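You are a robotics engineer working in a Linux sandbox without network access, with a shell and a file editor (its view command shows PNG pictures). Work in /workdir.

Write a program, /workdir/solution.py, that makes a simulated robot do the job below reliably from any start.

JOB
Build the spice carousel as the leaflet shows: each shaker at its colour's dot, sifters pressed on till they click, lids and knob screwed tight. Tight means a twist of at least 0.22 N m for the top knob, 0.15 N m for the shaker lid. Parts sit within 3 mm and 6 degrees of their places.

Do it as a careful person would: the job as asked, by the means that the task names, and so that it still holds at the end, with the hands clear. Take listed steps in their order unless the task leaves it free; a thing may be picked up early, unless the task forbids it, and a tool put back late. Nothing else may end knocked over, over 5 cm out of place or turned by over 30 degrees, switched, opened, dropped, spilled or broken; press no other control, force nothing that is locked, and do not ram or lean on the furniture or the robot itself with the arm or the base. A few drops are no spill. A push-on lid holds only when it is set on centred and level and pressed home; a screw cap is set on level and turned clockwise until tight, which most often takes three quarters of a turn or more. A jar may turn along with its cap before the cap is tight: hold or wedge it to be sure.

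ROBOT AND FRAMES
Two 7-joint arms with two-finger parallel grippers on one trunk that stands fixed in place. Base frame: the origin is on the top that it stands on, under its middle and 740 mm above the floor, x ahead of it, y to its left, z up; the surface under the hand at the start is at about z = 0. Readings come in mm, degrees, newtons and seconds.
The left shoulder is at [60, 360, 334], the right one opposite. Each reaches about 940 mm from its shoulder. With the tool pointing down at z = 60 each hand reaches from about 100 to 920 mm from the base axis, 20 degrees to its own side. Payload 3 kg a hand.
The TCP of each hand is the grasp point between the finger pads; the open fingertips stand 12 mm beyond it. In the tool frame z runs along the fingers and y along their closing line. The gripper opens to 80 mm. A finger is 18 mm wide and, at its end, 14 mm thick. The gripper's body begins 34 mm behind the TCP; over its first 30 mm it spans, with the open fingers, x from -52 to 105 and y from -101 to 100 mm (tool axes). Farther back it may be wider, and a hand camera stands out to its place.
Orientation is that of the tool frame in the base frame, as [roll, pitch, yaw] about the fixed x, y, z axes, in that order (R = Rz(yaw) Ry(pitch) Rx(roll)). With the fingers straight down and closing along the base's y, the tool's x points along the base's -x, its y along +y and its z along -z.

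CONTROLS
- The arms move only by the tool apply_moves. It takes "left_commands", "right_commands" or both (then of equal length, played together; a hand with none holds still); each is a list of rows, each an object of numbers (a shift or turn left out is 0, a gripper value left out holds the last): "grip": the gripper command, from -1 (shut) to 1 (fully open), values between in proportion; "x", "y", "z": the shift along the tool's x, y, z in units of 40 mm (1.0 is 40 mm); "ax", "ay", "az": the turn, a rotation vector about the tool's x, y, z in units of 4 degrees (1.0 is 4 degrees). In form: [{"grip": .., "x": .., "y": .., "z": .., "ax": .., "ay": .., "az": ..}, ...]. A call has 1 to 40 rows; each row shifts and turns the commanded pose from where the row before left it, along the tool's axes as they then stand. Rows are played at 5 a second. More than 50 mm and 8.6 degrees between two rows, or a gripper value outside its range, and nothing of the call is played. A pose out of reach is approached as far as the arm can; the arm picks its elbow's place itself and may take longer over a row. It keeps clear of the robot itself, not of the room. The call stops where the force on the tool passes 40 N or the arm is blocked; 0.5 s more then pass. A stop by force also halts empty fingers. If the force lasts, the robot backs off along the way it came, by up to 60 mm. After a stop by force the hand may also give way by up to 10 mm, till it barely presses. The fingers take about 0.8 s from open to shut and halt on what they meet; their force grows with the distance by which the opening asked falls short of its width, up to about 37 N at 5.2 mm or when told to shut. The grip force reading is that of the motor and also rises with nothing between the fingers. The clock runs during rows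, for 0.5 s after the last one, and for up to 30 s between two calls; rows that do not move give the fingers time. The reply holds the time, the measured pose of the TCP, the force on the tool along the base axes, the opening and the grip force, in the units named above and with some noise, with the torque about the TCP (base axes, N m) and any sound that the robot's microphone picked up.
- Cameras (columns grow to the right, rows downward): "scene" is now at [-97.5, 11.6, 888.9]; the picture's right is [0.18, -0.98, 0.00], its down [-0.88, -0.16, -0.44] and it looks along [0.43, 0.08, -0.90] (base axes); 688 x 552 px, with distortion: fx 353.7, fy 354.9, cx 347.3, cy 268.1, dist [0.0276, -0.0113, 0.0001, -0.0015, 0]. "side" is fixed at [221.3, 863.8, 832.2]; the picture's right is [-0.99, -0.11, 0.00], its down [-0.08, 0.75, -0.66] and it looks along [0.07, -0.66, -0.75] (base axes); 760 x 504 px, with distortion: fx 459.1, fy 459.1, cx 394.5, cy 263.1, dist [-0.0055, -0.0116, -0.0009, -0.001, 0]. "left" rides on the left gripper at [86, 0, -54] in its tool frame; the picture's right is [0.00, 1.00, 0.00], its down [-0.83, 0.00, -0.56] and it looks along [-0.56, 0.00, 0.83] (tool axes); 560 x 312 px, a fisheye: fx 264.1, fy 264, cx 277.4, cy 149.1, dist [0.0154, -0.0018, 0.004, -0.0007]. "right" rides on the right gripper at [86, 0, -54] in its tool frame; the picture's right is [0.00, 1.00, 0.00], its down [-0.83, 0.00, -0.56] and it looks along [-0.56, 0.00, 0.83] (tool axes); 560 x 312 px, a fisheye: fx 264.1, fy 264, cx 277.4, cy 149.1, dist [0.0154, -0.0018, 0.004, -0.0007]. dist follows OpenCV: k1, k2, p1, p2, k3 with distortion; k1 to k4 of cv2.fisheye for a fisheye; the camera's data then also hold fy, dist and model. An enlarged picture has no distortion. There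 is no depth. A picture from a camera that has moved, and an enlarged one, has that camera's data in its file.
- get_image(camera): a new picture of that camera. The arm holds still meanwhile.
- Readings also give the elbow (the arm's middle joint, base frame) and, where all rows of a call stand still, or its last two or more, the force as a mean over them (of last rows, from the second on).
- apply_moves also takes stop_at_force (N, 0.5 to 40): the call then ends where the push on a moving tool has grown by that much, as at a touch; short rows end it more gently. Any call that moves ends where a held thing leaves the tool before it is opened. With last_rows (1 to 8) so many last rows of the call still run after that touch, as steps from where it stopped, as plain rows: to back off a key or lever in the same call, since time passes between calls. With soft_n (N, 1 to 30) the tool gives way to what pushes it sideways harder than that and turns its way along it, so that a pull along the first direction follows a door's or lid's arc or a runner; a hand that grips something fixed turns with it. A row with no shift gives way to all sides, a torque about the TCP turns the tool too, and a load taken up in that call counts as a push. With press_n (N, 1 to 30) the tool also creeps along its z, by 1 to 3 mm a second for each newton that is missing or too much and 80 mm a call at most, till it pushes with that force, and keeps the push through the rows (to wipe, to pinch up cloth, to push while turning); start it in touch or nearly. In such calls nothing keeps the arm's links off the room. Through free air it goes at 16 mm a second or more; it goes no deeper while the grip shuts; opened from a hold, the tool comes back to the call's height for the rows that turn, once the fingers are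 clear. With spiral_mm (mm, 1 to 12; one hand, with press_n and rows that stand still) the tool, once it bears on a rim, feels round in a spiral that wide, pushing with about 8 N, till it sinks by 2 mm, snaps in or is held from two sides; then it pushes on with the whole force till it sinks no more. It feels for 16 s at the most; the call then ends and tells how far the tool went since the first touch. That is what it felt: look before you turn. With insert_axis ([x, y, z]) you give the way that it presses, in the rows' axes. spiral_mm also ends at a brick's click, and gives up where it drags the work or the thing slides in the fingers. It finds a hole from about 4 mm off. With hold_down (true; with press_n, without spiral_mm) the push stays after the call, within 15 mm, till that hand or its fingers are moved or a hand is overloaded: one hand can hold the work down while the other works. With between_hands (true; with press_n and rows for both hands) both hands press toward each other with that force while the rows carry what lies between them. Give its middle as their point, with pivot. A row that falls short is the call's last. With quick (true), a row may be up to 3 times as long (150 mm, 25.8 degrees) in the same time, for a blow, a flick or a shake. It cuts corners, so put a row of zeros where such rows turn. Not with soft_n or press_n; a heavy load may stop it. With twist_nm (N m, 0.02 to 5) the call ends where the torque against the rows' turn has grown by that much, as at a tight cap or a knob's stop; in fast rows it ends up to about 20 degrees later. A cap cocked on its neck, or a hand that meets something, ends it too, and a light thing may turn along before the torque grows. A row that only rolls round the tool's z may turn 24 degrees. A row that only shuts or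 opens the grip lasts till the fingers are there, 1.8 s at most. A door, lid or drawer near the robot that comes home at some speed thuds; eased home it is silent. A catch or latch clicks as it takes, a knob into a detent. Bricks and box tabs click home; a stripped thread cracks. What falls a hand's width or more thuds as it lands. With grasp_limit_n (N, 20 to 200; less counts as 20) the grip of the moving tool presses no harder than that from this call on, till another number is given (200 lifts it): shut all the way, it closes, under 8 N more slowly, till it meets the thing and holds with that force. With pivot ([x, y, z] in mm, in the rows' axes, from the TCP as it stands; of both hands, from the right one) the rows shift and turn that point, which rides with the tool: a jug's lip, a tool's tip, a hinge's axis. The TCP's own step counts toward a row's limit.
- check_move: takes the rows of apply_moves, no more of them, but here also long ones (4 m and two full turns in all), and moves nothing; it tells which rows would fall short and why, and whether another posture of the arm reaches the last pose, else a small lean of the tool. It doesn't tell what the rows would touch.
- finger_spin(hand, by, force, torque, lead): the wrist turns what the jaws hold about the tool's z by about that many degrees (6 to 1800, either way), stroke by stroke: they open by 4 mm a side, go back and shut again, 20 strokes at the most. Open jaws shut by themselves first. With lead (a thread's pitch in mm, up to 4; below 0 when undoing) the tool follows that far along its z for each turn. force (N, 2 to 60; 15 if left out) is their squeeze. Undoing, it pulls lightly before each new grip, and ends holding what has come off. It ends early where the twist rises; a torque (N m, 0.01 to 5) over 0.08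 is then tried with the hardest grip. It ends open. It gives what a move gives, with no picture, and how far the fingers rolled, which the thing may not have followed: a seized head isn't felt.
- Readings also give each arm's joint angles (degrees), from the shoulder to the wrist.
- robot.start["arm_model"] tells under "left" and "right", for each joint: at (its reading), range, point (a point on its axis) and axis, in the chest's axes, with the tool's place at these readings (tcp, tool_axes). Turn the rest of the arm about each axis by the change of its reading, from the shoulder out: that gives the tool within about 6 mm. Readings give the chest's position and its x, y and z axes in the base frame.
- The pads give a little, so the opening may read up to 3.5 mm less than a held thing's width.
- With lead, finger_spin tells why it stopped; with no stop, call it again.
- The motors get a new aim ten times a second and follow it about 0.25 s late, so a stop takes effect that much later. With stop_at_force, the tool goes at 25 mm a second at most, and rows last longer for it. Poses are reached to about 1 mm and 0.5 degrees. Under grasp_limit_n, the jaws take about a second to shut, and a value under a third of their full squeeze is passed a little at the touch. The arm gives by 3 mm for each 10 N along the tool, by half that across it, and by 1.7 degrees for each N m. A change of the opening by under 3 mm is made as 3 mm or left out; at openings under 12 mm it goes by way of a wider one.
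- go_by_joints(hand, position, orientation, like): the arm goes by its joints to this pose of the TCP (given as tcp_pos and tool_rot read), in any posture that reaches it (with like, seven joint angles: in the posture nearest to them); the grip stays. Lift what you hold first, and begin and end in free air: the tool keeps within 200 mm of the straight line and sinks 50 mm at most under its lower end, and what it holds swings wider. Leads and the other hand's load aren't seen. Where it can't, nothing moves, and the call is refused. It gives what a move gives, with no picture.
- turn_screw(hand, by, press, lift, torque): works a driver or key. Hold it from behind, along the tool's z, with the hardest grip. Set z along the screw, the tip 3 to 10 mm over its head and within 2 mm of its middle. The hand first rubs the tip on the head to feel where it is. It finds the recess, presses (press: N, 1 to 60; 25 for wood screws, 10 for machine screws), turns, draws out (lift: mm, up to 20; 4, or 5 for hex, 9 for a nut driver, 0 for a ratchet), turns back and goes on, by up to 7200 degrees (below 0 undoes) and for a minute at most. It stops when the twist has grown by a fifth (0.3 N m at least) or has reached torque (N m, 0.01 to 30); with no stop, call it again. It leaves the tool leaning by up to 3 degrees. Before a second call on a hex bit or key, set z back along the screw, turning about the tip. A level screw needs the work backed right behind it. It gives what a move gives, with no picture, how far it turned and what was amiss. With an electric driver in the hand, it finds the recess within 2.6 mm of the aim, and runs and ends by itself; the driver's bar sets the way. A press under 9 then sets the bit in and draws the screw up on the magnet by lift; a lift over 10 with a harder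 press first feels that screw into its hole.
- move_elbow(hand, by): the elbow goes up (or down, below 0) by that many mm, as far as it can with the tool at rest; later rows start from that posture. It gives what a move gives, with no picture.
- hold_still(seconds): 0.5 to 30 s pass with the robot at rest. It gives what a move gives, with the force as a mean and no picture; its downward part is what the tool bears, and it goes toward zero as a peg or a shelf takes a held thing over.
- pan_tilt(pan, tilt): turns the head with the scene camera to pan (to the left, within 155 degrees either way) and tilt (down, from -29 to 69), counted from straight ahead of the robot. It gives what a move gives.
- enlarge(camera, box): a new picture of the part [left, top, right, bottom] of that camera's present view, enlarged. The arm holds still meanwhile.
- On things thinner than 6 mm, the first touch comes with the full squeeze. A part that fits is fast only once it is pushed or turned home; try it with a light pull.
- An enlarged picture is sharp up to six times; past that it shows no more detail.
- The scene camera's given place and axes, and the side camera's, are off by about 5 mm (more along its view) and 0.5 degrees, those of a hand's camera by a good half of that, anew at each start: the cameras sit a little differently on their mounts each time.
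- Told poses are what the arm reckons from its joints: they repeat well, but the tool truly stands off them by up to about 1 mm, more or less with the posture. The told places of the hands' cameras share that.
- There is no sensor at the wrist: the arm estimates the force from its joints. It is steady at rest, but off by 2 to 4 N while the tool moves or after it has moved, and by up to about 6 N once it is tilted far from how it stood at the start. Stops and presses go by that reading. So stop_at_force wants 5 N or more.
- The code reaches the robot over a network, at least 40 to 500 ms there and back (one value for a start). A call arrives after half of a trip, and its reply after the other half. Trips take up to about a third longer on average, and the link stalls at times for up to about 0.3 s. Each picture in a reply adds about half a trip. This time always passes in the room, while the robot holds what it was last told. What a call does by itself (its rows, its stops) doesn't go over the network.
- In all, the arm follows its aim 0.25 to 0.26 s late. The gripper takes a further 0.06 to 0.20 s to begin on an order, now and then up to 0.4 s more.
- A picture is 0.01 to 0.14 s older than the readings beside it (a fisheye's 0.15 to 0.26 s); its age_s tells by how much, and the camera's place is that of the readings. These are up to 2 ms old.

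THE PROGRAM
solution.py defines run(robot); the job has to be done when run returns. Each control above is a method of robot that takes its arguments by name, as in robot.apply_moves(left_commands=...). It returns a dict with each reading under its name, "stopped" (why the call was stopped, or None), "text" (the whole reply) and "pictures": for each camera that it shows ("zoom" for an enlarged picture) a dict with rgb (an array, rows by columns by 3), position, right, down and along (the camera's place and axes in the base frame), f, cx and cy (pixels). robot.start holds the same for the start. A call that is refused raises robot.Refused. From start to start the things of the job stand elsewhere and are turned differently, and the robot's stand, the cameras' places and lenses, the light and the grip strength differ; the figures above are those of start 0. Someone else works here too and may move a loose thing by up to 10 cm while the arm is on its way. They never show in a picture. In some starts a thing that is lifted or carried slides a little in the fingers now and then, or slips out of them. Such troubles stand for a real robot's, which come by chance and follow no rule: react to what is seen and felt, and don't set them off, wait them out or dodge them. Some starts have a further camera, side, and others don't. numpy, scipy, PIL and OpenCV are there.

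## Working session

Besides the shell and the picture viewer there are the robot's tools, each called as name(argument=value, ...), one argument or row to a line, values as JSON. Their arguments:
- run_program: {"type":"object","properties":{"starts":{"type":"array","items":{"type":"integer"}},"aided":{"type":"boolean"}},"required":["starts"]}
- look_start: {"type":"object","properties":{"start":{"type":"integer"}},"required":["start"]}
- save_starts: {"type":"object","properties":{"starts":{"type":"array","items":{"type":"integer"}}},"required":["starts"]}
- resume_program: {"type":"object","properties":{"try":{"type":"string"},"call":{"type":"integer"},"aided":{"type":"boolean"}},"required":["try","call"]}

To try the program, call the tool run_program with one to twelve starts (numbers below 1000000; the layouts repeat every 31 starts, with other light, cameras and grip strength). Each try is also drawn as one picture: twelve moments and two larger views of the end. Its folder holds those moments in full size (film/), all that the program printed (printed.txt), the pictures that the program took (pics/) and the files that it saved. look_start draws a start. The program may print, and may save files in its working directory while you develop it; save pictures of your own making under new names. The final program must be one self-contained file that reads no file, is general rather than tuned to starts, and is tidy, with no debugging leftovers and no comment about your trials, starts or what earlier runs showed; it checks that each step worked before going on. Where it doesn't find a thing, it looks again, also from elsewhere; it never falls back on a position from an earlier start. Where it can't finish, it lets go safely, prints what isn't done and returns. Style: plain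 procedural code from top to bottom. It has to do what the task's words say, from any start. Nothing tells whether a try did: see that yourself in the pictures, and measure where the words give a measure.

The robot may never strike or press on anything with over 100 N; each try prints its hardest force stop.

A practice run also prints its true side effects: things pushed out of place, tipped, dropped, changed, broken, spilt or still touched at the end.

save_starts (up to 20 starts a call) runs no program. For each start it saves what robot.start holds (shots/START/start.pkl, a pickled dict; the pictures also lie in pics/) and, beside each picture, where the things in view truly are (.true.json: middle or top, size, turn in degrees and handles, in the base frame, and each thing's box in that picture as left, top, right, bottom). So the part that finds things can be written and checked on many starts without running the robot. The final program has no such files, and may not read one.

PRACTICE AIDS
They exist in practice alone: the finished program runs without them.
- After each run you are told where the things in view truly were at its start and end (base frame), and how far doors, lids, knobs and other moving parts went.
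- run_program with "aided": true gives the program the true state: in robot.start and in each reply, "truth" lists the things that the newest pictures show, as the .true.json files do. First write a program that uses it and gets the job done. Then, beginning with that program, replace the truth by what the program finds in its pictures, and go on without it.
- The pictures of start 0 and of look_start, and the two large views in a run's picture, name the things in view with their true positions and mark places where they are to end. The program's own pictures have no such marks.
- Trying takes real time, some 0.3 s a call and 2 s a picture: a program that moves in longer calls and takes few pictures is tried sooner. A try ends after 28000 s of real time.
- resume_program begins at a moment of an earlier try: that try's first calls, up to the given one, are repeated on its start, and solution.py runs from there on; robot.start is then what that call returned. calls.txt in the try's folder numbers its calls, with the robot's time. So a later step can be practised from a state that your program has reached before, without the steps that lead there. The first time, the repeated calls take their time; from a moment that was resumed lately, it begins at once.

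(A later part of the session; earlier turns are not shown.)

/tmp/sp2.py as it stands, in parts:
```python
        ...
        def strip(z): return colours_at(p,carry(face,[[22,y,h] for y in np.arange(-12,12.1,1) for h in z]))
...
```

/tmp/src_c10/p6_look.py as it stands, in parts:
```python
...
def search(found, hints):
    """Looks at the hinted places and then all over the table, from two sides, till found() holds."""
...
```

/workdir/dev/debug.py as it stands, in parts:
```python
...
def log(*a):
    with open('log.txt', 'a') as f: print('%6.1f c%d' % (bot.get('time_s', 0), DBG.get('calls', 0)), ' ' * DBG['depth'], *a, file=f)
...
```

```bash
cd /workdir && sed -n 76,92p runs/034_start2/log.txt | cut -c1-200; echo; sed -n 128,146p runs/034_start2/log.txt | cut -c1-200; echo; sed -n 116,140p runs/034_start9/log.txt | cut -c1-200; echo; sed -n 552,572p runs/034_start0/log.txt | cut -c1-200
```

```text
 409.6 c189    fit_in_hand -> e050 lid reach 2 shift [-0.3 -0.1  0.2] turn [-0.  -0.3 -0. ] w 0.67
 418.3 c191      . row 6 (right hand): touch  (200.6 0.5 22.2 h-9.7 l-0.3) F [-1.2, 0.0, 0.8] M [0.01, -0.06, 0.08] gap 43.0
 428.0 c197  take_in -> e051 lid(363,-49) sleeve(399,269) sifter(168,62) knob(402,321) | 20 loose
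 443.7 c200  take_in -> e052 foot(159,188) lid(260,-40) lid(362,-50) lid(301,-126) lid(201,1) sifter(178,-110) sifter(116,-103) sifter(82,36) sifter(169,62) | 20 loose
 443.7 c200  set_aside lid (200.6 0.8 0.5 y0.0 t0.0)
 443.7 c200   plan_carry -> lid [200.6   0.8   0.5] ('right', '(200.6 0.8 22.0 h-40.0 l-0.0)', '(460.0 -380.0 0.0 y0.0 t0.0)')
 443.7 c200   take right lid
 454.3 c203    locate -> e053 lid (201.1 0.9 0.1 y0.0 t0.0) was (200.6 0.8 0.5 y0.0 t0.0) w 0.79
 460.5 c206    fit_in_hand -> e054 lid reach 3 shift [-0.5 -0.1 -0.3] turn [-0.  -0.7  0. ] w 0.64
 460.5 c206   take -> (201.2 0.5 21.9 h-40.1 l0.0) F[0.1, -0.7, 0.3] M[0.07, -0.08, 0.03] gap 42.7
 462.9 c207   put_down right [ 460. -380.]
 471.8 c212    fit_in_hand -> e055 lid reach 2 shift [-0.5 -0.   0.1] turn [-0.  -0.1  0. ] w 0.67
 480.3 c214      . row 5 (right hand): the force on the tool passed its limit at 40 N (the readings are from after the stop)  (459.7 -380.6 21.2 h-50.1 l-0.0) F [-0.4, 0.2, 1.0] M [-0.03, 0.05, 0.23] 
 491.2 c221  take_in -> e056 lid(362,-49) sleeve(398,269) sifter(168,62) knob(402,321) | 20 loose
 506.6 c226  take_in -> e057 foot(157,189) lid(259,-39) sifter(177,-109) sifter(115,-102) sifter(168,62) sifter(169,-169) sifter(82,37) | 20 loose
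 506.6 c226  set_aside sifter (82.2 36.5 0.4 y0.0 t0.0)
 506.6 c226   plan_carry -> sifter [82.2 36.5  0.4] ('left', '(83.3 36.2 16.6 h160.0 l-35.0)', '(200.0 0.0 0.0 y0.0 t0.0)')

 718.8 c313  put_down left [340. 120.]
 725.7 c317   fit_in_hand -> e075 foot reach 2 shift [-0.4  0.4  1. ] turn [-0.  -0.2 -0. ] w 0.62
 734.5 c319     . row 6 (left hand): touch  (342.8 114.1 128.3 h120.1 l-50.5) F [-1.5, -2.0, -11.7] M [0.12, -0.08, -0.32] gap 9.8
 750.0 c327  take_in -> e076 foot(340,119) lid(362,-49) sleeve(399,269) knob(402,321) | 20 loose
 756.4 c329  take_in -> e077 foot(340,119) lid(363,-49) sleeve(399,269) knob(402,321) | 20 loose
 756.4 c329  next_part =========== ring
 766.9 c334   take_in -> e078 ring(205,362) sleeve(398,270) knob(402,324) | 19 loose
 766.9 c334   plan_carry -> ring [205.  362.4   0.5] ('right', '(205.0 362.4 16.2 h0.0 l25.0)', '(340.2 119.0 14.3 y0.0 t0.0)')
 766.9 c334  take right ring
 780.7 c339   !! travel Setback('the right arm finds no way')
 780.7 c339  recover 
 780.7 c339  find_carousel 
 785.9 c342   locate -> e079 foot (340.1 119.5 1.0 y0.0 t0.0) was (340.2 119.0 0.0 y0.0 t0.0) w 0.72
 785.9 c342  next_part =========== ring
 794.8 c347   take_in -> e080 ring(205,363) sleeve(398,270) knob(401,324) | 19 loose
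 794.8 c347   plan_carry -> ring [204.8 362.5   0.5] None
 794.8 c347   set_aside ring (204.8 362.5 0.5 y0.0 t0.0)
 794.8 c347    plan_carry -> ring [204.8 362.5   0.5] ('left', '(209.8 362.5 16.3 h180.0 l-50.0)', '(460.0 660.0 0.0 y0.0 t0.0)')
 794.8 c347    take left ring

 623.9 c265  locate -> e069 ring (338.8 119.8 13.1 y0.0 t0.0) was (339.6 119.4 14.3 y0.0 t0.0) w 0.72
 623.9 c265  next_part =========== rack
 632.5 c270   take_in -> e070 rack(344,452) | 18 loose
 632.5 c270   plan_carry -> rack [343.7 452.   -0.9] ('left', '(343.7 452.0 58.0 h198.4 l-12.0)', '(339.6 119.4 23.3 y0.0 t0.0)')
 639.0 c273  locate -> e071 foot (339.5 119.9 0.6 y0.0 t0.0) was (339.6 119.4 0.0 y0.0 t0.0) w 0.67
 639.0 c273  take left rack
 646.3 c276   locate -> e072 rack (343.5 451.9 -1.1 y-21.7 t0.0) was (343.7 452.0 -0.9 y-21.6 t0.0) w 0.80
 652.3 c279   fit_in_hand -> e073 rack reach 3 shift [-0.1 -0.1  0.4] turn [-0.  -0.1  0. ] w 0.78
 652.3 c279  take -> (343.4 451.8 58.3 h198.3 l-11.9) F[-0.6, 0.0, 0.9] M[-0.24, -0.38, 0.01] gap 29.7
 652.3 c279  bring left
 661.0 c284   fit_in_hand -> e074 rack reach 2 shift [-1.  -0.3  3.3] turn [-0.3 -0.2  1. ] w 0.34
 661.0 c284   fit_in_hand -> e075 rack reach 12 shift [-1.  -0.1  3.4] turn [ 0.5 -0.1 -1.9] w 0.33
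 661.0 c284   !! bring Setback('the rack does not sit in the fingers as it should')
 661.0 c284  recover 
 661.0 c284   put_down left [540. 620.]
 671.4 c289    fit_in_hand -> e076 rack reach 2 shift [-5.4  0.1 -2.6] turn [ 0.1 -4.4  0. ] w 0.15
 671.4 c289    fit_in_hand -> e077 rack reach 12 shift [-2.7 -0.1  7.5] turn [-0.  -1.1  0.5] w 0.36
 680.7 c291      . row 12 (left hand): touch  (540.0 619.2 66.3 h219.9 l-11.8) F [0.5, 1.4, -2.0] M [0.09, -0.14, -0.1] gap 28.4
 684.0 c293  find_carousel 
 694.0 c299   locate -> e078 foot (339.1 119.2 1.2 y0.0 t0.0) was (339.5 119.9 0.0 y0.0 t0.0) w 0.68
 694.0 c299  next_part =========== rack
 704.1 c304   take_in -> e079 rack(540,620) | 18 loose
 704.1 c304   plan_carry -> rack [540.2 619.7  -0.9] ('left', '(540.2 619.7 58.0 h205.7 l-0.0)', '(339.1 119.2 23.3 y0.0 t0.0)')
 714.5 c309  locate -> e080 foot (339.7 119.7 -0.1 y0.0 t0.0) was (339.1 119.2 0.0 y0.0 t0.0) w 0.75
 714.5 c309  take left rack

1888.0 c1030  tighten -> True angle 75 limit 0.38 (364.6 -66.7 115.1 h-82.5 l10.8) F[-3.8, -4.8, 5.9] M[0.34, -0.09, 0.44] gap 42.8
1888.0 c1030  screw_down -> 600 (364.6 -66.7 115.1 h-82.5 l10.8) F[-3.8, -4.8, 5.9] M[0.34, -0.09, 0.44] gap 42.8
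1892.1 c1034  locate -> e213 lid (364.0 -65.1 93.0 y-84.6 t0.0) was (364.7 -65.8 93.0 y-84.6 t0.0) w 0.73
1892.1 c1034  next_part =========== lid
1897.6 c1038   take_in -> e214 lid(283,-395) | 1 loose
1897.6 c1038   plan_carry -> lid [ 282.8 -394.6    0.9] ('left', '(282.8 -394.6 22.0 h90.0 l28.0)', '(315.1 50.1 93.7 y130.6 t0.0)')
1897.6 c1038  take left lid
1902.6 c1040   !! travel Setback('no clear way for the left hand')
1902.6 c1040  recover 
1902.6 c1040  find_carousel 
1910.8 c1044   locate -> e215 rack (357.9 -0.0 22.3 y-12.8 t0.0) was (358.5 0.2 23.3 y-12.9 t0.0) w 0.76
1910.8 c1044  next_part =========== lid
1921.4 c1050   take_in -> e216 lid(283,-394) | 1 loose
1921.4 c1050   plan_carry -> lid [ 282.8 -394.2    1. ] None
1921.4 c1050   set_aside lid (282.8 -394.2 1.0 y0.0 t0.0)
1921.4 c1050    plan_carry -> lid [ 282.8 -394.2    1. ] ('right', '(283.9 -394.4 22.0 h170.0 l-35.0)', '(480.0 -400.0 0.0 y0.0 t0.0)')
1921.4 c1050    take right lid
1933.0 c1053     locate -> e217 lid (283.1 -394.1 0.5 y0.0 t0.0) was (282.8 -394.2 1.0 y0.0 t0.0) w 0.81
1938.8 c1056     fit_in_hand -> e218 lid reach 3 shift [-0.9  0.2  0.6] turn [ 0.  -1.3  0. ] w 0.67
1938.8 c1056    take -> (283.3 -394.5 22.0 h170.4 l-34.7) F[-2.4, 0.8, 1.2] M[-0.11, -0.29, 0.31] gap 42.0
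1940.8 c1057    put_down right [ 480. -400.]
```

```bash
cd /workdir && dev/mk && python3 -c "import ast;ast.parse(open('solution.py').read())"
```

```text
2201 lines
```

run_program(
  starts=[12,4,13,14,15,1],
)

```text
start 12: the program ran to its end; ended at 2473 s after 1301 calls; force stops 0; side effects: none; picture: runs/035_start12/film.png
truly, at the start (base frame, mm): carousel foot middle [401.0, 236.0, 79.0], turned 8.0 degrees; glide ring middle [276.0, 224.0, 5.0], turned 67.0 degrees; jar rack middle [413.0, 622.0, 31.0], turned 179.0 degrees; handle sleeve middle [258.0, 516.0, 30.0], turned 171.0 degrees; cumin shaker middle [396.0, -184.0, 42.0], turned 178.0 degrees; chilli shaker middle [393.0, 113.0, 42.0], turned 112.0 degrees; garlic shaker middle [507.0, -267.0, 42.0], turned -146.0 degrees; oregano shaker middle [384.0, 34.0, 42.0], turned -52.0 degrees; paprika shaker middle [498.0, -14.0, 42.0], turned -83.0 degrees; top knob middle [415.0, 370.0, 12.0], turned 115.0 degrees; sifter middle [113.0, 28.0, 5.0], turned 150.0 degrees; shaker lid middle [268.0, 114.0, 12.0], turned 139.0 degrees; sifter middle [183.0, 118.0, 5.0], turned -167.0 degrees; shaker lid middle [283.0, 31.0, 12.0], turned -91.0 degrees; sifter middle [264.0, -70.0, 5.0], turned -106.0 degrees; shaker lid middle [331.0, -63.0, 12.0], turned 175.0 degrees
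truly, at the end (base frame, mm): carousel foot middle [340.0, 100.0, 79.0], turned 6.0 degrees; glide ring middle [340.0, 99.0, 18.0], turned 66.0 degrees; jar rack middle [340.0, 100.0, 54.0], turned -60.0 degrees; handle sleeve middle [339.0, 100.0, 115.0], turned 165.0 degrees; cumin shaker middle [283.0, 66.0, 70.0], turned 118.0 degrees; chilli shaker middle [354.0, 35.0, 70.0], turned 101.0 degrees; garlic shaker middle [406.0, 93.0, 70.0], turned -8.0 degrees; oregano shaker middle [367.0, 161.0, 70.0], turned 66.0 degrees; paprika shaker middle [290.0, 145.0, 70.0], turned -133.0 degrees; top knob middle [340.0, 100.0, 157.0], turned 103.0 degrees; sifter middle [406.0, 93.0, 110.0], turned 145.0 degrees; shaker lid middle [406.0, 93.0, 106.0], turned 100.0 degrees; sifter middle [354.0, 35.0, 110.0], turned 33.0 degrees; shaker lid middle [367.0, 161.0, 106.0], turned -81.0 degrees; sifter middle [283.0, 66.0, 110.0], turned -88.0 degrees; shaker lid middle [283.0, 66.0, 106.0], turned -7.0 degrees
467 s: the right arm finds no way

start 4: the program ran to its end; ended at 2038 s after 1183 calls; force stops 0; side effects: none; picture: runs/035_start4/film.png
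truly, at the start (base frame, mm): carousel foot middle [378.0, 128.0, 79.0], turned -163.0 degrees; glide ring middle [151.0, 100.0, 5.0], turned 99.0 degrees; jar rack middle [274.0, 491.0, 31.0], turned 131.0 degrees; handle sleeve middle [260.0, 110.0, 30.0], turned -98.0 degrees; cumin shaker middle [519.0, -257.0, 42.0], turned -41.0 degrees; chilli shaker middle [502.0, -15.0, 42.0], turned -91.0 degrees; garlic shaker middle [594.0, -331.0, 42.0], turned 65.0 degrees; oregano shaker middle [485.0, -102.0, 42.0], turned 82.0 degrees; paprika shaker middle [440.0, -242.0, 42.0], turned -92.0 degrees; top knob middle [510.0, 246.0, 12.0], turned 19.0 degrees; sifter middle [208.0, -1.0, 5.0], turned 39.0 degrees; shaker lid middle [430.0, -5.0, 12.0], turned -77.0 degrees; sifter middle [290.0, -7.0, 5.0], turned -88.0 degrees; shaker lid middle [391.0, -95.0, 12.0], turned -113.0 degrees; sifter middle [135.0, -68.0, 5.0], turned 79.0 degrees; shaker lid middle [368.0, -182.0, 12.0], turned -91.0 degrees
truly, at the end (base frame, mm): carousel foot middle [378.0, 128.0, 79.0], turned -164.0 degrees; glide ring middle [378.0, 128.0, 18.0], turned 99.0 degrees; jar rack middle [377.0, 128.0, 54.0], turned 11.0 degrees; handle sleeve middle [377.0, 128.0, 115.0], turned -103.0 degrees; cumin shaker middle [391.0, 63.0, 70.0], turned 10.0 degrees; chilli shaker middle [443.0, 120.0, 70.0], turned 83.0 degrees; garlic shaker middle [404.0, 188.0, 70.0], turned -116.0 degrees; oregano shaker middle [329.0, 172.0, 70.0], turned 46.0 degrees; paprika shaker middle [319.0, 96.0, 70.0], turned -61.0 degrees; top knob middle [378.0, 128.0, 157.0], turned 2.0 degrees; sifter middle [329.0, 172.0, 110.0], turned -163.0 degrees; shaker lid middle [443.0, 120.0, 106.0], turned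 -143.0 degrees; sifter middle [443.0, 120.0, 110.0], turned 63.0 degrees; shaker lid middle [404.0, 188.0, 105.0], turned 52.0 degrees; sifter middle [391.0, 63.0, 110.0], turned 75.0 degrees; shaker lid middle [391.0, 63.0, 106.0], turned 118.0 degrees
970 s: the shaker has slipped out of the fingers

start 13: the program ran to its end; ended at 2443 s after 1436 calls; force stops 0; side effects: none; picture: runs/035_start13/film.png
truly, at the start (base frame, mm): carousel foot middle [360.0, 204.0, 79.0], turned 142.0 degrees; glide ring middle [191.0, 250.0, 5.0], turned -134.0 degrees; jar rack middle [379.0, 521.0, 31.0], turned -132.0 degrees; handle sleeve middle [434.0, 74.0, 30.0], turned -8.0 degrees; cumin shaker middle [605.0, -166.0, 42.0], turned -161.0 degrees; chilli shaker middle [347.0, 68.0, 42.0], turned -107.0 degrees; garlic shaker middle [593.0, -248.0, 42.0], turned 73.0 degrees; oregano shaker middle [477.0, -37.0, 42.0], turned -96.0 degrees; paprika shaker middle [470.0, -197.0, 42.0], turned -60.0 degrees; top knob middle [510.0, 119.0, 12.0], turned -154.0 degrees; sifter middle [259.0, 14.0, 5.0], turned -48.0 degrees; shaker lid middle [340.0, -3.0, 12.0], turned -89.0 degrees; sifter middle [98.0, -6.0, 5.0], turned -108.0 degrees; shaker lid middle [288.0, -79.0, 12.0], turned -84.0 degrees; sifter middle [179.0, -153.0, 5.0], turned 131.0 degrees; shaker lid middle [382.0, -156.0, 12.0], turned -111.0 degrees
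truly, at the end (base frame, mm): carousel foot middle [405.0, 161.0, 79.0], turned -91.0 degrees; glide ring middle [404.0, 160.0, 18.0], turned -8.0 degrees; jar rack middle [405.0, 160.0, 54.0], turned 137.0 degrees; handle sleeve middle [405.0, 160.0, 115.0], turned -116.0 degrees; cumin shaker middle [449.0, 209.0, 70.0], turned 46.0 degrees; chilli shaker middle [373.0, 219.0, 70.0], turned -153.0 degrees; garlic shaker middle [339.0, 149.0, 70.0], turned 99.0 degrees; oregano shaker middle [397.0, 95.0, 70.0], turned -8.0 degrees; paprika shaker middle [465.0, 131.0, 70.0], turned 65.0 degrees; top knob middle [405.0, 161.0, 157.0], turned -76.0 degrees; sifter middle [397.0, 95.0, 110.0], turned 50.0 degrees; shaker lid middle [465.0, 131.0, 106.0], turned -137.0 degrees; sifter middle [373.0, 219.0, 110.0], turned -40.0 degrees; shaker lid middle [449.0, 209.0, 105.0], turned 82.0 degrees; sifter middle [465.0, 131.0, 110.0], turned 68.0 degrees; shaker lid middle [339.0, 149.0, 105.0], turned 39.0 degrees
771 s: the fingers have missed the knob
1548 s: no clear way for the left hand
1572 s: no clear way for the left hand

start 14: the program ran to its end; ended at 2575 s after 1280 calls; force stops 0; side effects: none; picture: runs/035_start14/film.png
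truly, at the start (base frame, mm): carousel foot middle [290.0, 197.0, 79.0], turned 23.0 degrees; glide ring middle [454.0, 148.0, 5.0], turned -75.0 degrees; jar rack middle [296.0, 501.0, 31.0], turned -145.0 degrees; handle sleeve middle [466.0, 312.0, 30.0], turned -98.0 degrees; cumin shaker middle [466.0, -272.0, 42.0], turned 105.0 degrees; chilli shaker middle [421.0, -11.0, 42.0], turned 119.0 degrees; garlic shaker middle [322.0, -431.0, 42.0], turned -30.0 degrees; oregano shaker middle [498.0, -52.0, 42.0], turned 42.0 degrees; paprika shaker middle [488.0, -158.0, 42.0], turned -61.0 degrees; top knob middle [356.0, 316.0, 12.0], turned -4.0 degrees; sifter middle [114.0, 122.0, 5.0], turned -72.0 degrees; shaker lid middle [335.0, 30.0, 12.0], turned -88.0 degrees; sifter middle [205.0, -66.0, 5.0], turned 112.0 degrees; shaker lid middle [321.0, -58.0, 12.0], turned 120.0 degrees; sifter middle [221.0, -178.0, 5.0], turned -54.0 degrees; shaker lid middle [407.0, -184.0, 12.0], turned -76.0 degrees
truly, at the end (base frame, mm): carousel foot middle [341.0, 121.0, 79.0], turned 19.0 degrees; glide ring middle [341.0, 120.0, 18.0], turned -77.0 degrees; jar rack middle [341.0, 121.0, 54.0], turned 81.0 degrees; handle sleeve middle [341.0, 121.0, 115.0], turned -106.0 degrees; cumin shaker middle [407.0, 111.0, 70.0], turned -100.0 degrees; chilli shaker middle [370.0, 180.0, 70.0], turned -118.0 degrees; garlic shaker middle [294.0, 167.0, 70.0], turned 134.0 degrees; oregano shaker middle [282.0, 91.0, 70.0], turned 26.0 degrees; paprika shaker middle [351.0, 57.0, 70.0], turned 9.0 degrees; top knob middle [341.0, 121.0, 157.0], turned -163.0 degrees; sifter middle [351.0, 57.0, 110.0], turned -62.0 degrees; shaker lid middle [282.0, 91.0, 105.0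], turned 89.0 degrees; sifter middle [370.0, 180.0, 110.0], turned 104.0 degrees; shaker lid middle [370.0, 180.0, 105.0], turned 112.0 degrees; sifter middle [407.0, 111.0, 110.0], turned 176.0 degrees; shaker lid middle [351.0, 57.0, 106.0], turned 174.0 degrees
355 s: the fingers have missed the lid

start 15: the program ran to its end; ended at 2312 s after 1161 calls; force stops 0; side effects: none; picture: runs/035_start15/film.png
truly, at the start (base frame, mm): carousel foot middle [237.0, 226.0, 79.0], turned -166.0 degrees; glide ring middle [357.0, 365.0, 5.0], turned 51.0 degrees; jar rack middle [395.0, 640.0, 31.0], turned -100.0 degrees; handle sleeve middle [114.0, 159.0, 30.0], turned 7.0 degrees; cumin shaker middle [464.0, -138.0, 42.0], turned -106.0 degrees; chilli shaker middle [454.0, 132.0, 42.0], turned -32.0 degrees; garlic shaker middle [299.0, -306.0, 42.0], turned 177.0 degrees; oregano shaker middle [478.0, 20.0, 42.0], turned 174.0 degrees; paprika shaker middle [538.0, -63.0, 42.0], turned 47.0 degrees; top knob middle [393.0, 234.0, 12.0], turned -19.0 degrees; sifter middle [221.0, 97.0, 5.0], turned -108.0 degrees; shaker lid middle [350.0, 88.0, 12.0], turned 100.0 degrees; sifter middle [158.0, 53.0, 5.0], turned -24.0 degrees; shaker lid middle [321.0, 23.0, 12.0], turned -98.0 degrees; sifter middle [212.0, -13.0, 5.0], turned 89.0 degrees; shaker lid middle [357.0, -69.0, 12.0], turned -96.0 degrees
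truly, at the end (base frame, mm): carousel foot middle [399.0, 181.0, 79.0], turned -169.0 degrees; glide ring middle [399.0, 181.0, 18.0], turned 48.0 degrees; jar rack middle [399.0, 181.0, 54.0], turned 81.0 degrees; handle sleeve middle [399.0, 181.0, 115.0], turned -2.0 degrees; cumin shaker middle [465.0, 170.0, 70.0], turned 81.0 degrees; chilli shaker middle [429.0, 241.0, 70.0], turned -118.0 degrees; garlic shaker middle [352.0, 229.0, 70.0], turned -134.0 degrees; oregano shaker middle [339.0, 151.0, 70.0], turned 116.0 degrees; paprika shaker middle [409.0, 117.0, 70.0], turned -172.0 degrees; top knob middle [399.0, 181.0, 157.0], turned 162.0 degrees; sifter middle [339.0, 151.0, 110.0], turned 167.0 degrees; shaker lid middle [339.0, 151.0, 106.0], turned -74.0 degrees; sifter middle [409.0, 117.0, 110.0], turned -83.0 degrees; shaker lid middle [429.0, 241.0, 105.0], turned -84.0 degrees; sifter middle [429.0, 241.0, 110.0], turned 160.0 degrees; shaker lid middle [409.0, 117.0, 106.0], turned 145.0 degrees

start 1: the program ran to its end; ended at 2292 s after 1226 calls; force stops 0; side effects: none; picture: runs/035_start1/film.png
truly, at the start (base frame, mm): carousel foot middle [320.0, 305.0, 79.0], turned 58.0 degrees; glide ring middle [173.0, 214.0, 5.0], turned 180.0 degrees; jar rack middle [327.0, 546.0, 31.0], turned -88.0 degrees; handle sleeve middle [476.0, 176.0, 30.0], turned 143.0 degrees; cumin shaker middle [550.0, -127.0, 42.0], turned 155.0 degrees; chilli shaker middle [430.0, 85.0, 42.0], turned -90.0 degrees; garlic shaker middle [477.0, -190.0, 42.0], turned -112.0 degrees; oregano shaker middle [549.0, 35.0, 42.0], turned 110.0 degrees; paprika shaker middle [443.0, -20.0, 42.0], turned 150.0 degrees; top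 knob middle [458.0, 299.0, 12.0], turned 167.0 degrees; sifter middle [270.0, 154.0, 5.0], turned 174.0 degrees; shaker lid middle [384.0, 151.0, 12.0], turned 180.0 degrees; sifter middle [125.0, 70.0, 5.0], turned -95.0 degrees; shaker lid middle [331.0, 62.0, 12.0], turned 2.0 degrees; sifter middle [243.0, -60.0, 5.0], turned 67.0 degrees; shaker lid middle [354.0, -5.0, 12.0], turned -66.0 degrees
truly, at the end (base frame, mm): carousel foot middle [378.0, 41.0, 79.0], turned 56.0 degrees; glide ring middle [378.0, 41.0, 18.0], turned 178.0 degrees; jar rack middle [379.0, 41.0, 54.0], turned 5.0 degrees; handle sleeve middle [378.0, 42.0, 115.0], turned 129.0 degrees; cumin shaker middle [385.0, -25.0, 70.0], turned -177.0 degrees; chilli shaker middle [442.0, 26.0, 70.0], turned 166.0 degrees; garlic shaker middle [412.0, 98.0, 70.0], turned 57.0 degrees; oregano shaker middle [335.0, 92.0, 70.0], turned 41.0 degrees; paprika shaker middle [317.0, 16.0, 70.0], turned -158.0 degrees; top knob middle [378.0, 41.0, 157.0], turned -126.0 degrees; sifter middle [317.0, 16.0, 110.0], turned -64.0 degrees; shaker lid middle [385.0, -25.0, 106.0], turned 94.0 degrees; sifter middle [442.0, 26.0, 110.0], turned -112.0 degrees; shaker lid middle [412.0, 98.0, 106.0], turned -101.0 degrees; sifter middle [335.0, 92.0, 110.0], turned -22.0 degrees; shaker lid middle [442.0, 26.0, 106.0], turned -150.0 degrees
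```

```bash
cd /workdir && ls runs/035_start13 | grep -v "^e[0-9]\|^state" ; for s in 12 4 13 14 15 1; do echo "== $s"; grep "screw_down" runs/035_start$s/log.txt | awk '{printf "%s ", $5}'; echo; grep "press_sifter ->" runs/035_start$s/log.txt | awk '{printf "%s ", $5}'; echo; grep '!!' runs/035_start$s/log.txt | cut -c1-120; done
```

```text
calls.txt
film
film.png
log.txt
pics
printed.txt
solution.py
== 12
2400 600 560 600 600 560 
True True True True True 
 467.0 c207    !! travel Setback('the right arm finds no way')
== 4
2400 600 600 600 600 560 
True True True True True 
 970.5 c508   !! bring Setback('the shaker has slipped out of the fingers')
== 13
1440 600 600 600 600 570 
True True True True True 
 770.6 c363  !! grip_anew Setback('the fingers have missed the knob')
1548.0 c908   !! travel Setback('no clear way for the left hand')
1572.4 c920   !! travel Setback('no clear way for the left hand')
== 14
2400 560 600 600 600 570 
True True True True True 
 355.1 c162    !! take Setback('the fingers have missed the lid')
== 15
2400 600 600 600 600 560 
True True True True True 
== 1
2400 600 600 600 600 600 
True True True True True 
```

```bash
cd /workdir && n=$(grep -n "missed the knob" runs/035_start13/log.txt | head -1 | cut -d: -f1) && sed -n "$((n-14)),$((n+28))p" runs/035_start13/log.txt | cut -c1-190; echo; n=$(grep -n "no clear way" runs/035_start13/log.txt | head -1 | cut -d: -f1) && sed -n "$((n-5)),$((n+22))p" runs/035_start13/log.txt | cut -c1-190
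```

```text
 672.9 c329  twist -> -0.07 lag -0.3 Fz 0.5 (382.4 157.6 161.8 h21.8 l-0.8)
 672.9 c329  tighten -> False angle 0 limit 0.40 (382.4 157.6 161.8 h21.8 l-0.8) F[-2.2, 5.6, 0.5] M[0.16, -0.15, 0.03] gap 33.5
 686.2 c335  grip_anew -> (380.1 159.8 163.0 h261.9 l-0.6) F[5.3, 0.6, 1.5] M[-0.08, -0.06, -0.1] gap 34.1
 695.5 c337  twist -> -0.03 lag -0.2 Fz 8.6 (373.3 161.5 162.5 h21.7 l-0.8)
 695.5 c337  tighten -> False angle 0 limit 0.38 (373.3 161.5 162.5 h21.7 l-0.8) F[-8.2, 2.2, 8.6] M[-0.1, -0.26, 0.06] gap 34.1
 710.0 c343  grip_anew -> (378.6 160.0 163.1 h262.1 l-0.8) F[-6.8, 1.7, -0.3] M[0.12, 0.24, 0.11] gap 34.1
 717.7 c345  twist -> 0.00 lag -0.1 Fz 0.2 (379.7 157.1 162.9 h22.0 l-1.1)
 717.7 c345  tighten -> False angle 0 limit 0.38 (379.7 157.1 162.9 h22.0 l-1.1) F[-3.1, -5.4, 0.2] M[-0.08, -0.13, 0.07] gap 33.5
 729.2 c349  grip_anew -> (376.9 159.9 162.4 h262.0 l-0.2) F[-6.9, 1.2, 1.2] M[-0.02, -0.23, 0.03] gap 32.5
 736.9 c351  twist -> 0.12 lag 0.1 Fz 10.4 (380.6 155.9 165.0 h22.1 l-0.4)
 736.9 c351  tighten -> False angle 0 limit 0.39 (380.6 155.9 165.0 h22.1 l-0.4) F[-8.3, -2.1, 10.4] M[-0.07, -0.14, 0.19] gap 32.5
 748.5 c355  grip_anew -> (376.6 160.1 164.3 h262.0 l-0.5) F[-6.3, 0.5, 0.5] M[0.0, -0.06, 0.05] gap 33.2
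 756.1 c357  twist -> 0.13 lag 0.2 Fz 9.0 (385.3 157.1 167.3 h22.2 l-1.0)
 756.1 c357  tighten -> False angle 0 limit 0.40 (385.3 157.1 167.3 h22.2 l-1.0) F[5.7, 8.6, 9.0] M[0.01, -0.09, 0.13] gap 32.9
 770.6 c363  !! grip_anew Setback('the fingers have missed the knob')
 770.6 c363  recover 
 773.5 c365  find_carousel 
 778.3 c368   locate -> e087 rack (405.0 160.7 22.3 y-22.8 t0.0) was (381.1 159.5 23.3 y2.3 t0.0) w 0.78
 778.3 c368   spice_of -> paprika [1.16, 0.71, 0.11]
 778.3 c368   spice_of -> cumin [0.55, 0.4, 0.21]
 778.3 c368   spice_of -> chilli [0.95, 0.23, 0.19]
 778.3 c368   spice_of -> garlic [1.14, 1.12, 0.28]
 778.3 c368   spice_of -> oregano [0.28, 0.82, 0.3]
 778.3 c368   read_dots -> {'paprika': 0, 'cumin': 1, 'chilli': 2, 'garlic': 3, 'oregano': 4}
 778.3 c368  next_part =========== knob
 778.3 c368   plan_carry -> knob [404.4 161.  153.2] ('left', '(404.4 161.0 169.2 h147.2 l-0.0)', '(404.4 161.0 145.2 y-22.8 t0.0)')
 778.3 c368  take left knob
 789.8 c373   fit_in_hand -> e088 knob reach 8 shift [0.3 0.  3.7] turn [-0.   0.5  0. ] w 0.62
 789.8 c373  take -> (404.7 161.0 169.1 h256.9 l0.1) F[0.3, 1.2, -1.2] M[-0.12, -0.12, 0.11] gap 33.5
 798.0 c375  twist -> -0.01 lag -0.0 Fz 3.7 (404.8 160.8 168.4 h16.9 l0.0)
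 798.0 c375  tighten -> False angle 0.0 limit 0.43 (404.8 160.8 168.4 h16.9 l0.0) F[-0.4, 2.4, 3.7] M[-0.01, -0.07, -0.01] gap 33.5
 809.1 c379  grip_anew -> (404.9 160.9 168.7 h256.6 l0.4) F[1.7, 1.6, 0.0] M[-0.27, -0.08, 0.17] gap 33.5
 816.8 c381  twist -> 0.12 lag 0.2 Fz 2.4 (404.9 161.0 167.9 h16.8 l0.6)
 816.8 c381  tighten -> False angle 0.0 limit 0.48 (404.9 161.0 167.9 h16.8 l0.6) F[-1.2, 1.7, 2.4] M[-0.14, 0.06, 0.12] gap 33.5
 827.9 c385  grip_anew -> (404.7 160.9 167.9 h256.8 l-0.0) F[0.4, 0.9, -0.2] M[-0.02, -0.02, 0.15] gap 33.5
 835.6 c387  twist -> -0.00 lag -0.2 Fz 2.5 (405.0 160.8 167.3 h16.6 l-0.1)
 835.6 c387  tighten -> False angle 0.0 limit 0.43 (405.0 160.8 167.3 h16.6 l-0.1) F[-0.3, 2.7, 2.5] M[-0.12, 0.18, 0.11] gap 33.5
 846.6 c391  grip_anew -> (404.7 160.6 167.6 h256.7 l-0.2) F[1.1, 0.7, -1.6] M[0.04, -0.05, 0.17] gap 33.5
 850.5 c393  twist -> 0.10 lag 0.1 Fz 1.9 (404.6 160.8 167.2 h174.7 l-0.1)
 851.4 c394  twist -> 0.08 lag -0.0 Fz 5.2 (404.6 160.8 167.2 h171.6 l-0.1)
 852.2 c395  twist -> 0.08 lag -0.1 Fz 8.8 (404.7 160.8 167.2 h168.5 l-0.1)
 853.0 c396  twist -> 0.07 lag -0.0 Fz 9.5 (404.7 160.8 167.2 h165.6 l-0.0)
 853.9 c397  twist -> 0.18 lag 0.2 Fz 9.4 (404.7 160.8 167.2 h162.8 l-0.3)

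1532.5 c899  locate -> e171 sifter (449.4 210.8 104.9 y48.6 t0.0) was (449.1 211.0 105.3 y48.6 t0.0) w 0.70
1532.5 c899  next_part =========== sifter
1542.3 c906   take_in -> e172 sifter(235,-301) lid(392,-339) lid(388,-245) lid(382,-156) | 6 loose
1542.3 c906   plan_carry -> sifter [ 235.4 -301.     0.3] ('left', '(235.4 -301.0 15.0 h50.0 l12.0)', '(341.3 145.7 104.8 y-166.7 t0.0)')
1542.3 c906  take left sifter
1548.0 c908   !! travel Setback('no clear way for the left hand')
1548.0 c908  recover 
1548.0 c908  find_carousel 
1557.3 c912   locate -> e173 rack (405.1 160.4 23.0 y-23.2 t0.0) was (406.0 159.8 23.3 y-23.2 t0.0) w 0.75
1557.3 c912  next_part =========== sifter
1567.8 c918   take_in -> e174 sifter(236,-301) lid(389,-245) lid(392,-339) lid(382,-156) | 6 loose
1567.8 c918   plan_carry -> sifter [ 235.5 -301.     0.3] ('left', '(235.5 -301.0 16.4 h10.0 l28.0)', '(340.4 146.3 104.8 y-166.7 t0.0)')
1567.8 c918  take left sifter
1572.4 c920   !! travel Setback('no clear way for the left hand')
1572.4 c920  recover 
1572.4 c920  find_carousel 
1579.1 c924   locate -> e175 rack (404.9 160.2 23.0 y-23.2 t0.0) was (405.1 160.4 23.3 y-23.2 t0.0) w 0.74
1579.1 c924  next_part =========== sifter
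1589.0 c930   take_in -> e176 sifter(236,-301) lid(392,-340) lid(382,-157) lid(389,-246) lid(288,-79) | 6 loose
1589.0 c930   plan_carry -> sifter [ 235.7 -301.3    0.5] None
1589.0 c930   set_aside sifter (235.7 -301.3 0.5 y0.0 t0.0)
1589.0 c930    plan_carry -> sifter [ 235.7 -301.3    0.5] ('right', '(239.2 -300.1 16.5 h200.0 l-45.0)', '(500.0 -300.0 0.0 y0.0 t0.0)')
1589.0 c930    take right sifter
1602.4 c933     locate -> e177 sifter (236.0 -300.9 -0.1 y0.0 t0.0) was (235.7 -301.3 0.5 y0.0 t0.0) w 0.81
1607.6 c936     fit_in_hand -> e178 sifter reach 3 shift [-0.  -0.3  0.6] turn [ 0.   0.8 -0. ] w 0.78
1607.6 c936    take -> (239.3 -300.3 16.4 h200.5 l-45.3) F[1.5, 3.5, 0.7] M[-0.11, 0.01, 0.56] gap 35.0
1609.5 c937    put_down right [ 500. -300.]
1616.5 c941     fit_in_hand -> e179 sifter reach 2 shift [-0.  0.  0.] turn [-0.   0.2 -0. ] w 0.76
```

View /workdir/runs/035_start13/film.png

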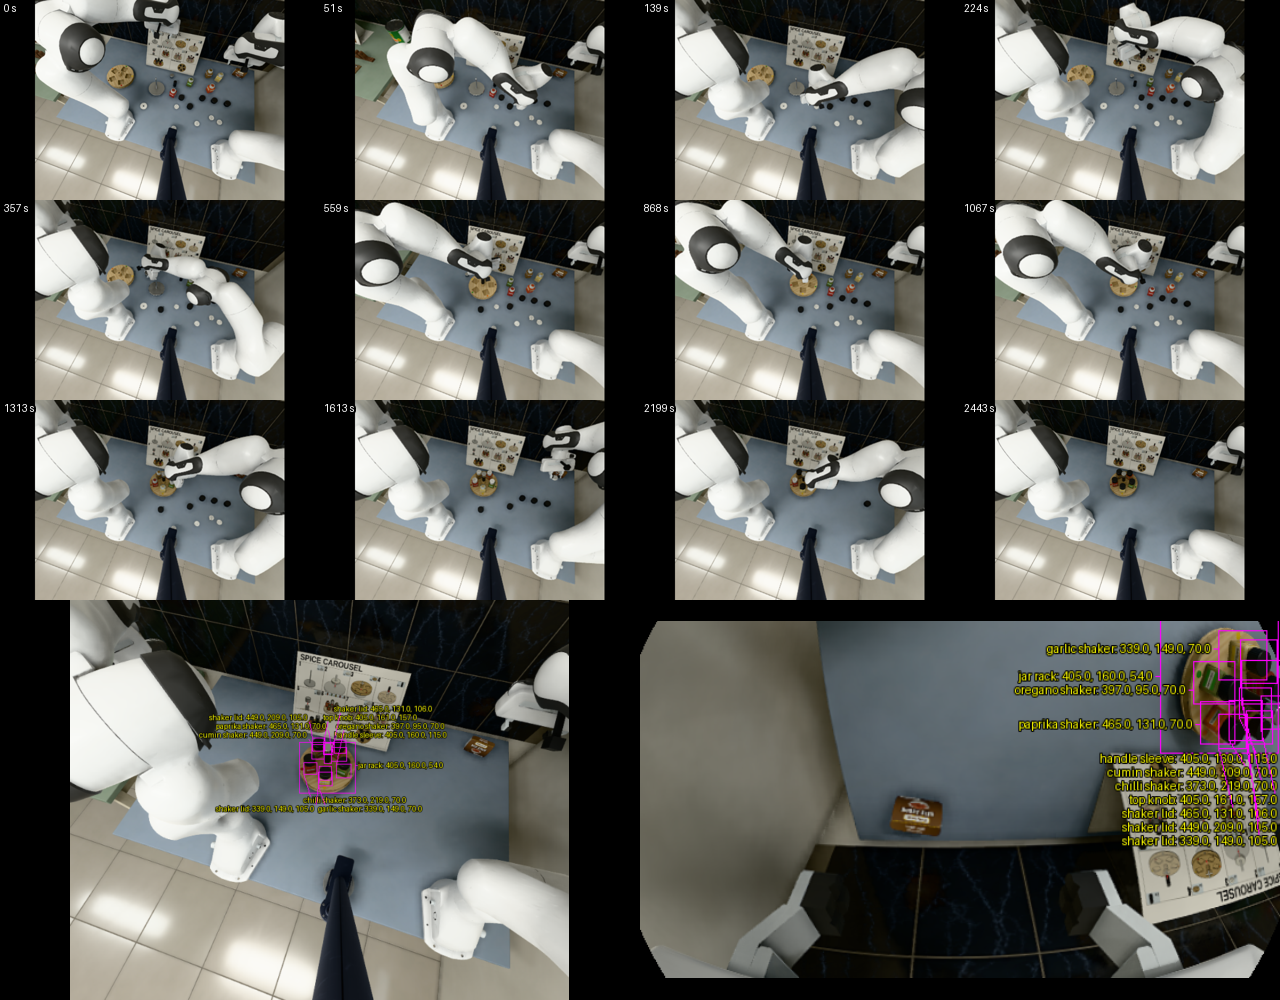

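```bash
cd /workdir && n=$(grep -n "missed the knob" runs/035_start13/log.txt | head -1 | cut -d: -f1) && sed -n "$((n-46)),$((n-13))p" runs/035_start13/log.txt | cut -c1-230
```

```text
 548.7 c279   fit_in_hand -> e076 sleeve reach 2 shift [-0.  0.  0.] turn [ 0.  0. -0.] w 0.63
 556.4 c281     . row 26 (left hand): touch  (380.6 159.5 138.7 h212.6 l0.0) F [-0.2, 1.2, 0.7] M [-0.04, -0.16, 0.06] gap 26.0
 556.4 c281   lower_onto -> True over -0.6 (380.6 159.5 138.7 h212.6 l0.0) F[-0.2, 1.2, 0.7] M[-0.04, -0.16, 0.06] gap 26.0
 556.4 c281  bring -> stroke 0 over -0.6 off [0.4 0.8] (380.6 159.5 138.7 h212.6 l0.0) F[-0.2, 1.2, 0.7] M[-0.04, -0.16, 0.06] gap 26.0 J [ 32.  -6.   0. 160.  -0.  26.  65.]
 559.1 c284  locate -> e077 sleeve (380.8 159.6 85.1 y2.3 t0.0) was (380.6 159.1 85.3 y2.3 t0.0) w 0.76
 559.1 c284  next_part =========== knob
 563.5 c287   take_in -> e078 knob(462,320) | 16 loose
 563.5 c287   plan_carry -> knob [461.5 319.9   0.4] ('left', '(461.5 319.9 16.0 h90.0 l-0.0)', '(380.8 159.6 145.3 y2.3 t0.0)')
 563.5 c287  take left knob
 572.8 c290   locate -> e079 knob (461.5 320.3 0.2 y0.0 t0.0) was (461.5 319.9 0.4 y0.0 t0.0) w 0.71
 578.5 c293   fit_in_hand -> e080 knob reach 3 shift [ 0.4  0.3 -0.1] turn [-0.   0.3  0. ] w 0.72
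 578.5 c293  take -> (461.5 320.2 15.8 h89.9 l0.0) F[-0.2, 0.5, 0.6] M[0.14, 0.02, 0.13] gap 33.8
 578.5 c293  bring left
 589.3 c298   locate -> e081 rack (381.1 159.5 22.5 y2.3 t0.0) was (380.6 159.1 23.3 y2.3 t0.0) w 0.83
 589.3 c299   locate -> e082 sleeve (380.5 159.6 85.2 y2.3 t0.0) was (381.3 160.0 85.3 y2.3 t0.0) w 0.72
 589.3 c300   fit_in_hand -> e083 knob reach 2 shift [-0.1 -0.3  0.1] turn [ 0.   0.1 -0. ] w 0.59
 589.3 c300   fit_in_hand -> e084 knob reach 12 shift [-0.1 -0.3  0.1] turn [ 0.   0.1 -0. ] w 0.59
 592.9 c302   fit_in_hand -> e085 knob reach 2 shift [ 0.   0.2 -0. ] turn [-0.  0. -0.] w 0.60
 592.9 c302   fit_in_hand -> e086 knob reach 12 shift [ 0.   0.2 -0. ] turn [-0.  0. -0.] w 0.60
 596.3 c304     . row 4 (left hand): touch  (380.7 159.1 171.4 h262.1 l0.1) F [-1.3, 1.8, -0.1] M [0.18, -0.04, 0.23] gap 33.8
 601.7 c305     . row 5 (left hand): it sank and bears again, or is held from two sides ['the left tool went since the first touch: [-2.5, 0.8, 1.8]'] (378.1 159.7 170.5 h262.1 l-0.6) F [5.8, 0.7, -1.3] M [-0.04, 0.06, 0.19] gap 3
 602.5 c306   lower_onto -> True over 7.9 (378.8 159.6 169.0 h262.1 l-0.6) F[7.2, 1.7, 3.3] M[0.02, 0.01, 0.09] gap 33.5
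 602.5 c306  bring -> stroke 240 over 7.9 off [-1.3 -0.2] (378.8 159.6 169.0 h262.1 l-0.6) F[7.2, 1.7, 3.3] M[0.02, 0.01, 0.09] gap 33.5 J [ 29. -12.   3. 161.   2.  30. 113.]
 610.2 c308  twist -> 0.02 lag -0.2 Fz 3.3 (376.0 158.3 167.3 h21.9 l-0.7)
 610.2 c308  tighten -> False angle 0 limit 0.44 (376.0 158.3 167.3 h21.9 l-0.7) F[-1.8, -6.4, 3.3] M[-0.25, -0.16, 0.15] gap 33.5
 621.7 c312  grip_anew -> (377.9 160.2 167.0 h261.9 l-0.4) F[-7.4, 2.2, 2.8] M[-0.16, -0.06, 0.09] gap 33.8
 629.4 c314  twist -> 0.08 lag 0.3 Fz 3.1 (383.2 158.4 166.9 h22.2 l-0.3)
 629.4 c314  tighten -> False angle 0 limit 0.46 (383.2 158.4 166.9 h22.2 l-0.3) F[5.4, 4.7, 3.1] M[-0.01, 0.1, -0.02] gap 33.8
 644.3 c320  grip_anew -> (379.7 159.0 168.2 h262.0 l-0.5) F[7.1, -0.3, 3.8] M[0.01, -0.15, -0.07] gap 33.8
 652.0 c322  twist -> -0.07 lag -0.4 Fz 0.3 (374.2 160.8 164.0 h21.6 l-0.4)
 652.0 c322  tighten -> False angle 0 limit 0.43 (374.2 160.8 164.0 h21.6 l-0.4) F[-3.8, -4.6, 0.3] M[-0.22, -0.06, 0.1] gap 33.8
 665.2 c327  grip_anew -> (378.8 158.9 164.6 h262.1 l-0.6) F[-7.6, 3.6, -0.1] M[-0.11, 0.02, -0.03] gap 33.8
 672.9 c329  twist -> -0.07 lag -0.3 Fz 0.5 (382.4 157.6 161.8 h21.8 l-0.8)
 672.9 c329  tighten -> False angle 0 limit 0.40 (382.4 157.6 161.8 h21.8 l-0.8) F[-2.2, 5.6, 0.5] M[0.16, -0.15, 0.03] gap 33.5
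```

```bash
cd /workdir && python3 - <<'F'
import re,glob,numpy as np
out={'knob':[], 'lid':[]}; sp=[]
for f in sorted(glob.glob('runs/03[0145]_start*/log.txt')):
    kind=None;c=None;worst=0
    for l in open(f):
        m=re.search(r'take (left|right) (\w+)',l)
        if m: kind=m[2]
        m=re.search(r'(bring|take) -> .*?\(([-\d.]+) ([-\d.]+) ([-\d.]+) h',l)
        if m: c=np.array([float(m[2]),float(m[3])]); worst=0; worst2=0
        m=re.search(r'tighten -> (\w+) .*?\(([-\d.]+) ([-\d.]+) ([-\d.]+) h',l)
        if m:
            d=np.hypot(*(c-[float(m[2]),float(m[3])]))
            if m[1]=='False': worst=max(worst,d)
            else: worst2=d
        if 'screw_down ->' in l or 'grip_anew Setback' in l: out[kind].append((round(worst,1),round(worst2,1),f[5:16]))
        if 'since the first touch' in l: sp.append((f[5:16],kind,l[l.find('hand):')+6:][:150].strip()))
for k,v in out.items():
    print(k,len(v),np.percentile([x[0] for x in v],[50,75,90,95]),[(float(a),float(b),c) for a,b,c in sorted(v)[-6:]])
for s in sp: print(s)
F
```

```text
knob 17 [1.2  1.6  2.1  3.56] [(1.5, 0.1, '031_start12'), (1.6, 0.1, '034_start7/'), (1.7, 0.2, '035_start15'), (1.7, 0.4, '034_start9/'), (2.7, 0.5, '034_start2/'), (7.0, 0.0, '035_start13')]
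lid 64 [1.25  1.6   2.47  2.685] [(2.5, 2.1, '031_start12'), (2.6, 0.6, '034_start0/'), (2.7, 0.6, '035_start14'), (2.9, 0.8, '035_start15'), (3.0, 2.1, '034_start7/'), (4.7, 2.1, '035_start13')]
('031_start12', 'lid', "3 c1098     .  ['the right tool went since the first touch: [1.6, -0.5, 0.1]'] (286.1 161.5 120.5 h262.5 l12.6) F [-2.9, 6.3, 3.6] M [0.32, -0.17, 0.1")
('031_start3/', 'rack', "8 c215     .  ['the left tool went since the first touch: [-1.7, -0.1, -79.7]'] (356.0 148.1 122.8 h70.4 l-25.9) F [1.0, 0.0, -4.0] M [0.07, 0.13, 0.2")
('031_start3/', 'sleeve', "0 c240     .  ['the left tool went since the first touch: [1.2, 0.7, -0.1]'] (356.9 147.7 138.9 h163.9 l-0.1) F [-1.3, 0.4, 6.5] M [-0.05, -0.04, 0.17")
('031_start9/', 'knob', "it sank and bears again, or is held from two sides ['the left tool went since the first touch: [-0.6, 0.1, -3.6]'] (339.4 199.9 168.4 h201.9 l-0.1) F")
('034_start0/', 'rack', "it sank and bears again, or is held from two sides ['the left tool went since the first touch: [-0.9, 0.0, 0.0]'] (357.7 0.5 122.8 h-65.4 l-0.0) F [2")
('034_start0/', 'lid', "5 c768     .  ['the left tool went since the first touch: [-2.2, -0.8, -0.6]'] (390.3 56.6 119.6 h108.6 l12.8) F [2.3, 3.7, 11.0] M [-0.13, -0.1, -0.1")
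('034_start11', 'lid', "6 c1048     .  ['the right tool went since the first touch: [2.5, -0.6, -0.3]'] (311.3 182.5 119.3 h189.5 l12.0) F [-3.3, 3.4, 6.0] M [0.04, -0.16, -0")
('034_start7/', 'lid', "it sank and bears again, or is held from two sides ['the right tool went since the first touch: [1.5, -3.0, 0.5]'] (394.4 72.0 119.6 h-28.8 l12.8) F")
('034_start9/', 'lid', "4 c1029     .  ['the right tool went since the first touch: [-2.5, 1.7, -1.3]'] (276.5 96.1 118.2 h251.5 l11.7) F [1.1, -6.9, 12.9] M [-0.07, -0.16, -")
('035_start1/', 'sleeve', "it sank and bears again, or is held from two sides ['the left tool went since the first touch: [-0.2, 0.4, -0.1]'] (379.2 42.5 138.8 h147.5 l0.3) F [")
('035_start1/', 'knob', "it sank and bears again, or is held from two sides ['the left tool went since the first touch: [-1.5, 2.0, 0.8]'] (377.1 43.9 169.1 h247.5 l-0.6) F [")
('035_start1/', 'lid', "4 c1078     .  ['the left tool went since the first touch: [-1.9, -2.0, -0.3]'] (411.4 96.9 119.6 h107.3 l12.0) F [5.3, 6.9, 5.7] M [-0.09, 0.13, 0.1]")
('035_start12', 'rack', "it sank and bears again, or is held from two sides ['the left tool went since the first touch: [-0.8, 0.7, 0.4]'] (339.3 99.4 123.2 h-21.6 l-0.1) F [")
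('035_start12', 'sleeve', "2 c406     .  ['the left tool went since the first touch: [0.4, -0.2, -0.1]'] (339.6 98.7 139.0 h216.1 l-25.1) F [3.9, 5.8, 6.1] M [-0.05, 0.1, -0.17]")
('035_start13', 'rack', "it sank and bears again, or is held from two sides ['the left tool went since the first touch: [-2.0, 0.5, -54.9]'] (381.0 159.5 122.9 h-15.7 l1.0) F")
('035_start13', 'knob', "it sank and bears again, or is held from two sides ['the left tool went since the first touch: [-2.5, 0.8, 1.8]'] (378.1 159.7 170.5 h262.1 l-0.6) F")
('035_start13', 'lid', "9 c1082     .  ['the left tool went since the first touch: [-0.6, 1.3, -0.4]'] (448.9 213.0 118.9 h98.3 l12.0) F [-0.5, -7.2, 9.6] M [-0.18, -0.12, 0.")
('035_start13', 'lid', "8 c1155     .  ['the right tool went since the first touch: [-1.5, 1.3, -0.8]'] (338.5 148.1 118.9 h242.5 l11.7) F [0.4, -4.3, 9.5] M [-0.13, -0.26, 0")
('035_start14', 'rack', "it sank and bears again, or is held from two sides ['the left tool went since the first touch: [-0.5, 0.0, 1.1]'] (340.7 119.6 121.9 h82.8 l-24.3) F")
('035_start14', 'knob', "it sank and bears again, or is held from two sides ['the right tool went since the first touch: [-0.1, -1.3, -4.1]'] (340.1 118.9 168.4 h83.7 l-0.0)")
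('035_start15', 'rack', "it sank and bears again, or is held from two sides ['the left tool went since the first touch: [-1.1, -0.4, 0.0]'] (398.8 181.0 123.1 h48.6 l-0.6) F")
('035_start15', 'lid', "6 c894     .  ['the right tool went since the first touch: [-2.6, 0.1, -0.1]'] (410.1 117.9 119.2 h-67.3 l11.5) F [1.7, -5.4, 10.3] M [-0.52, 0.25, -0")
('035_start4/', 'lid', "3 c1077     .  ['the right tool went since the first touch: [-0.8, -1.9, -0.5]'] (328.2 171.6 119.4 h186.1 l10.9) F [5.2, -1.0, 6.3] M [0.27, 0.01, -0")
```

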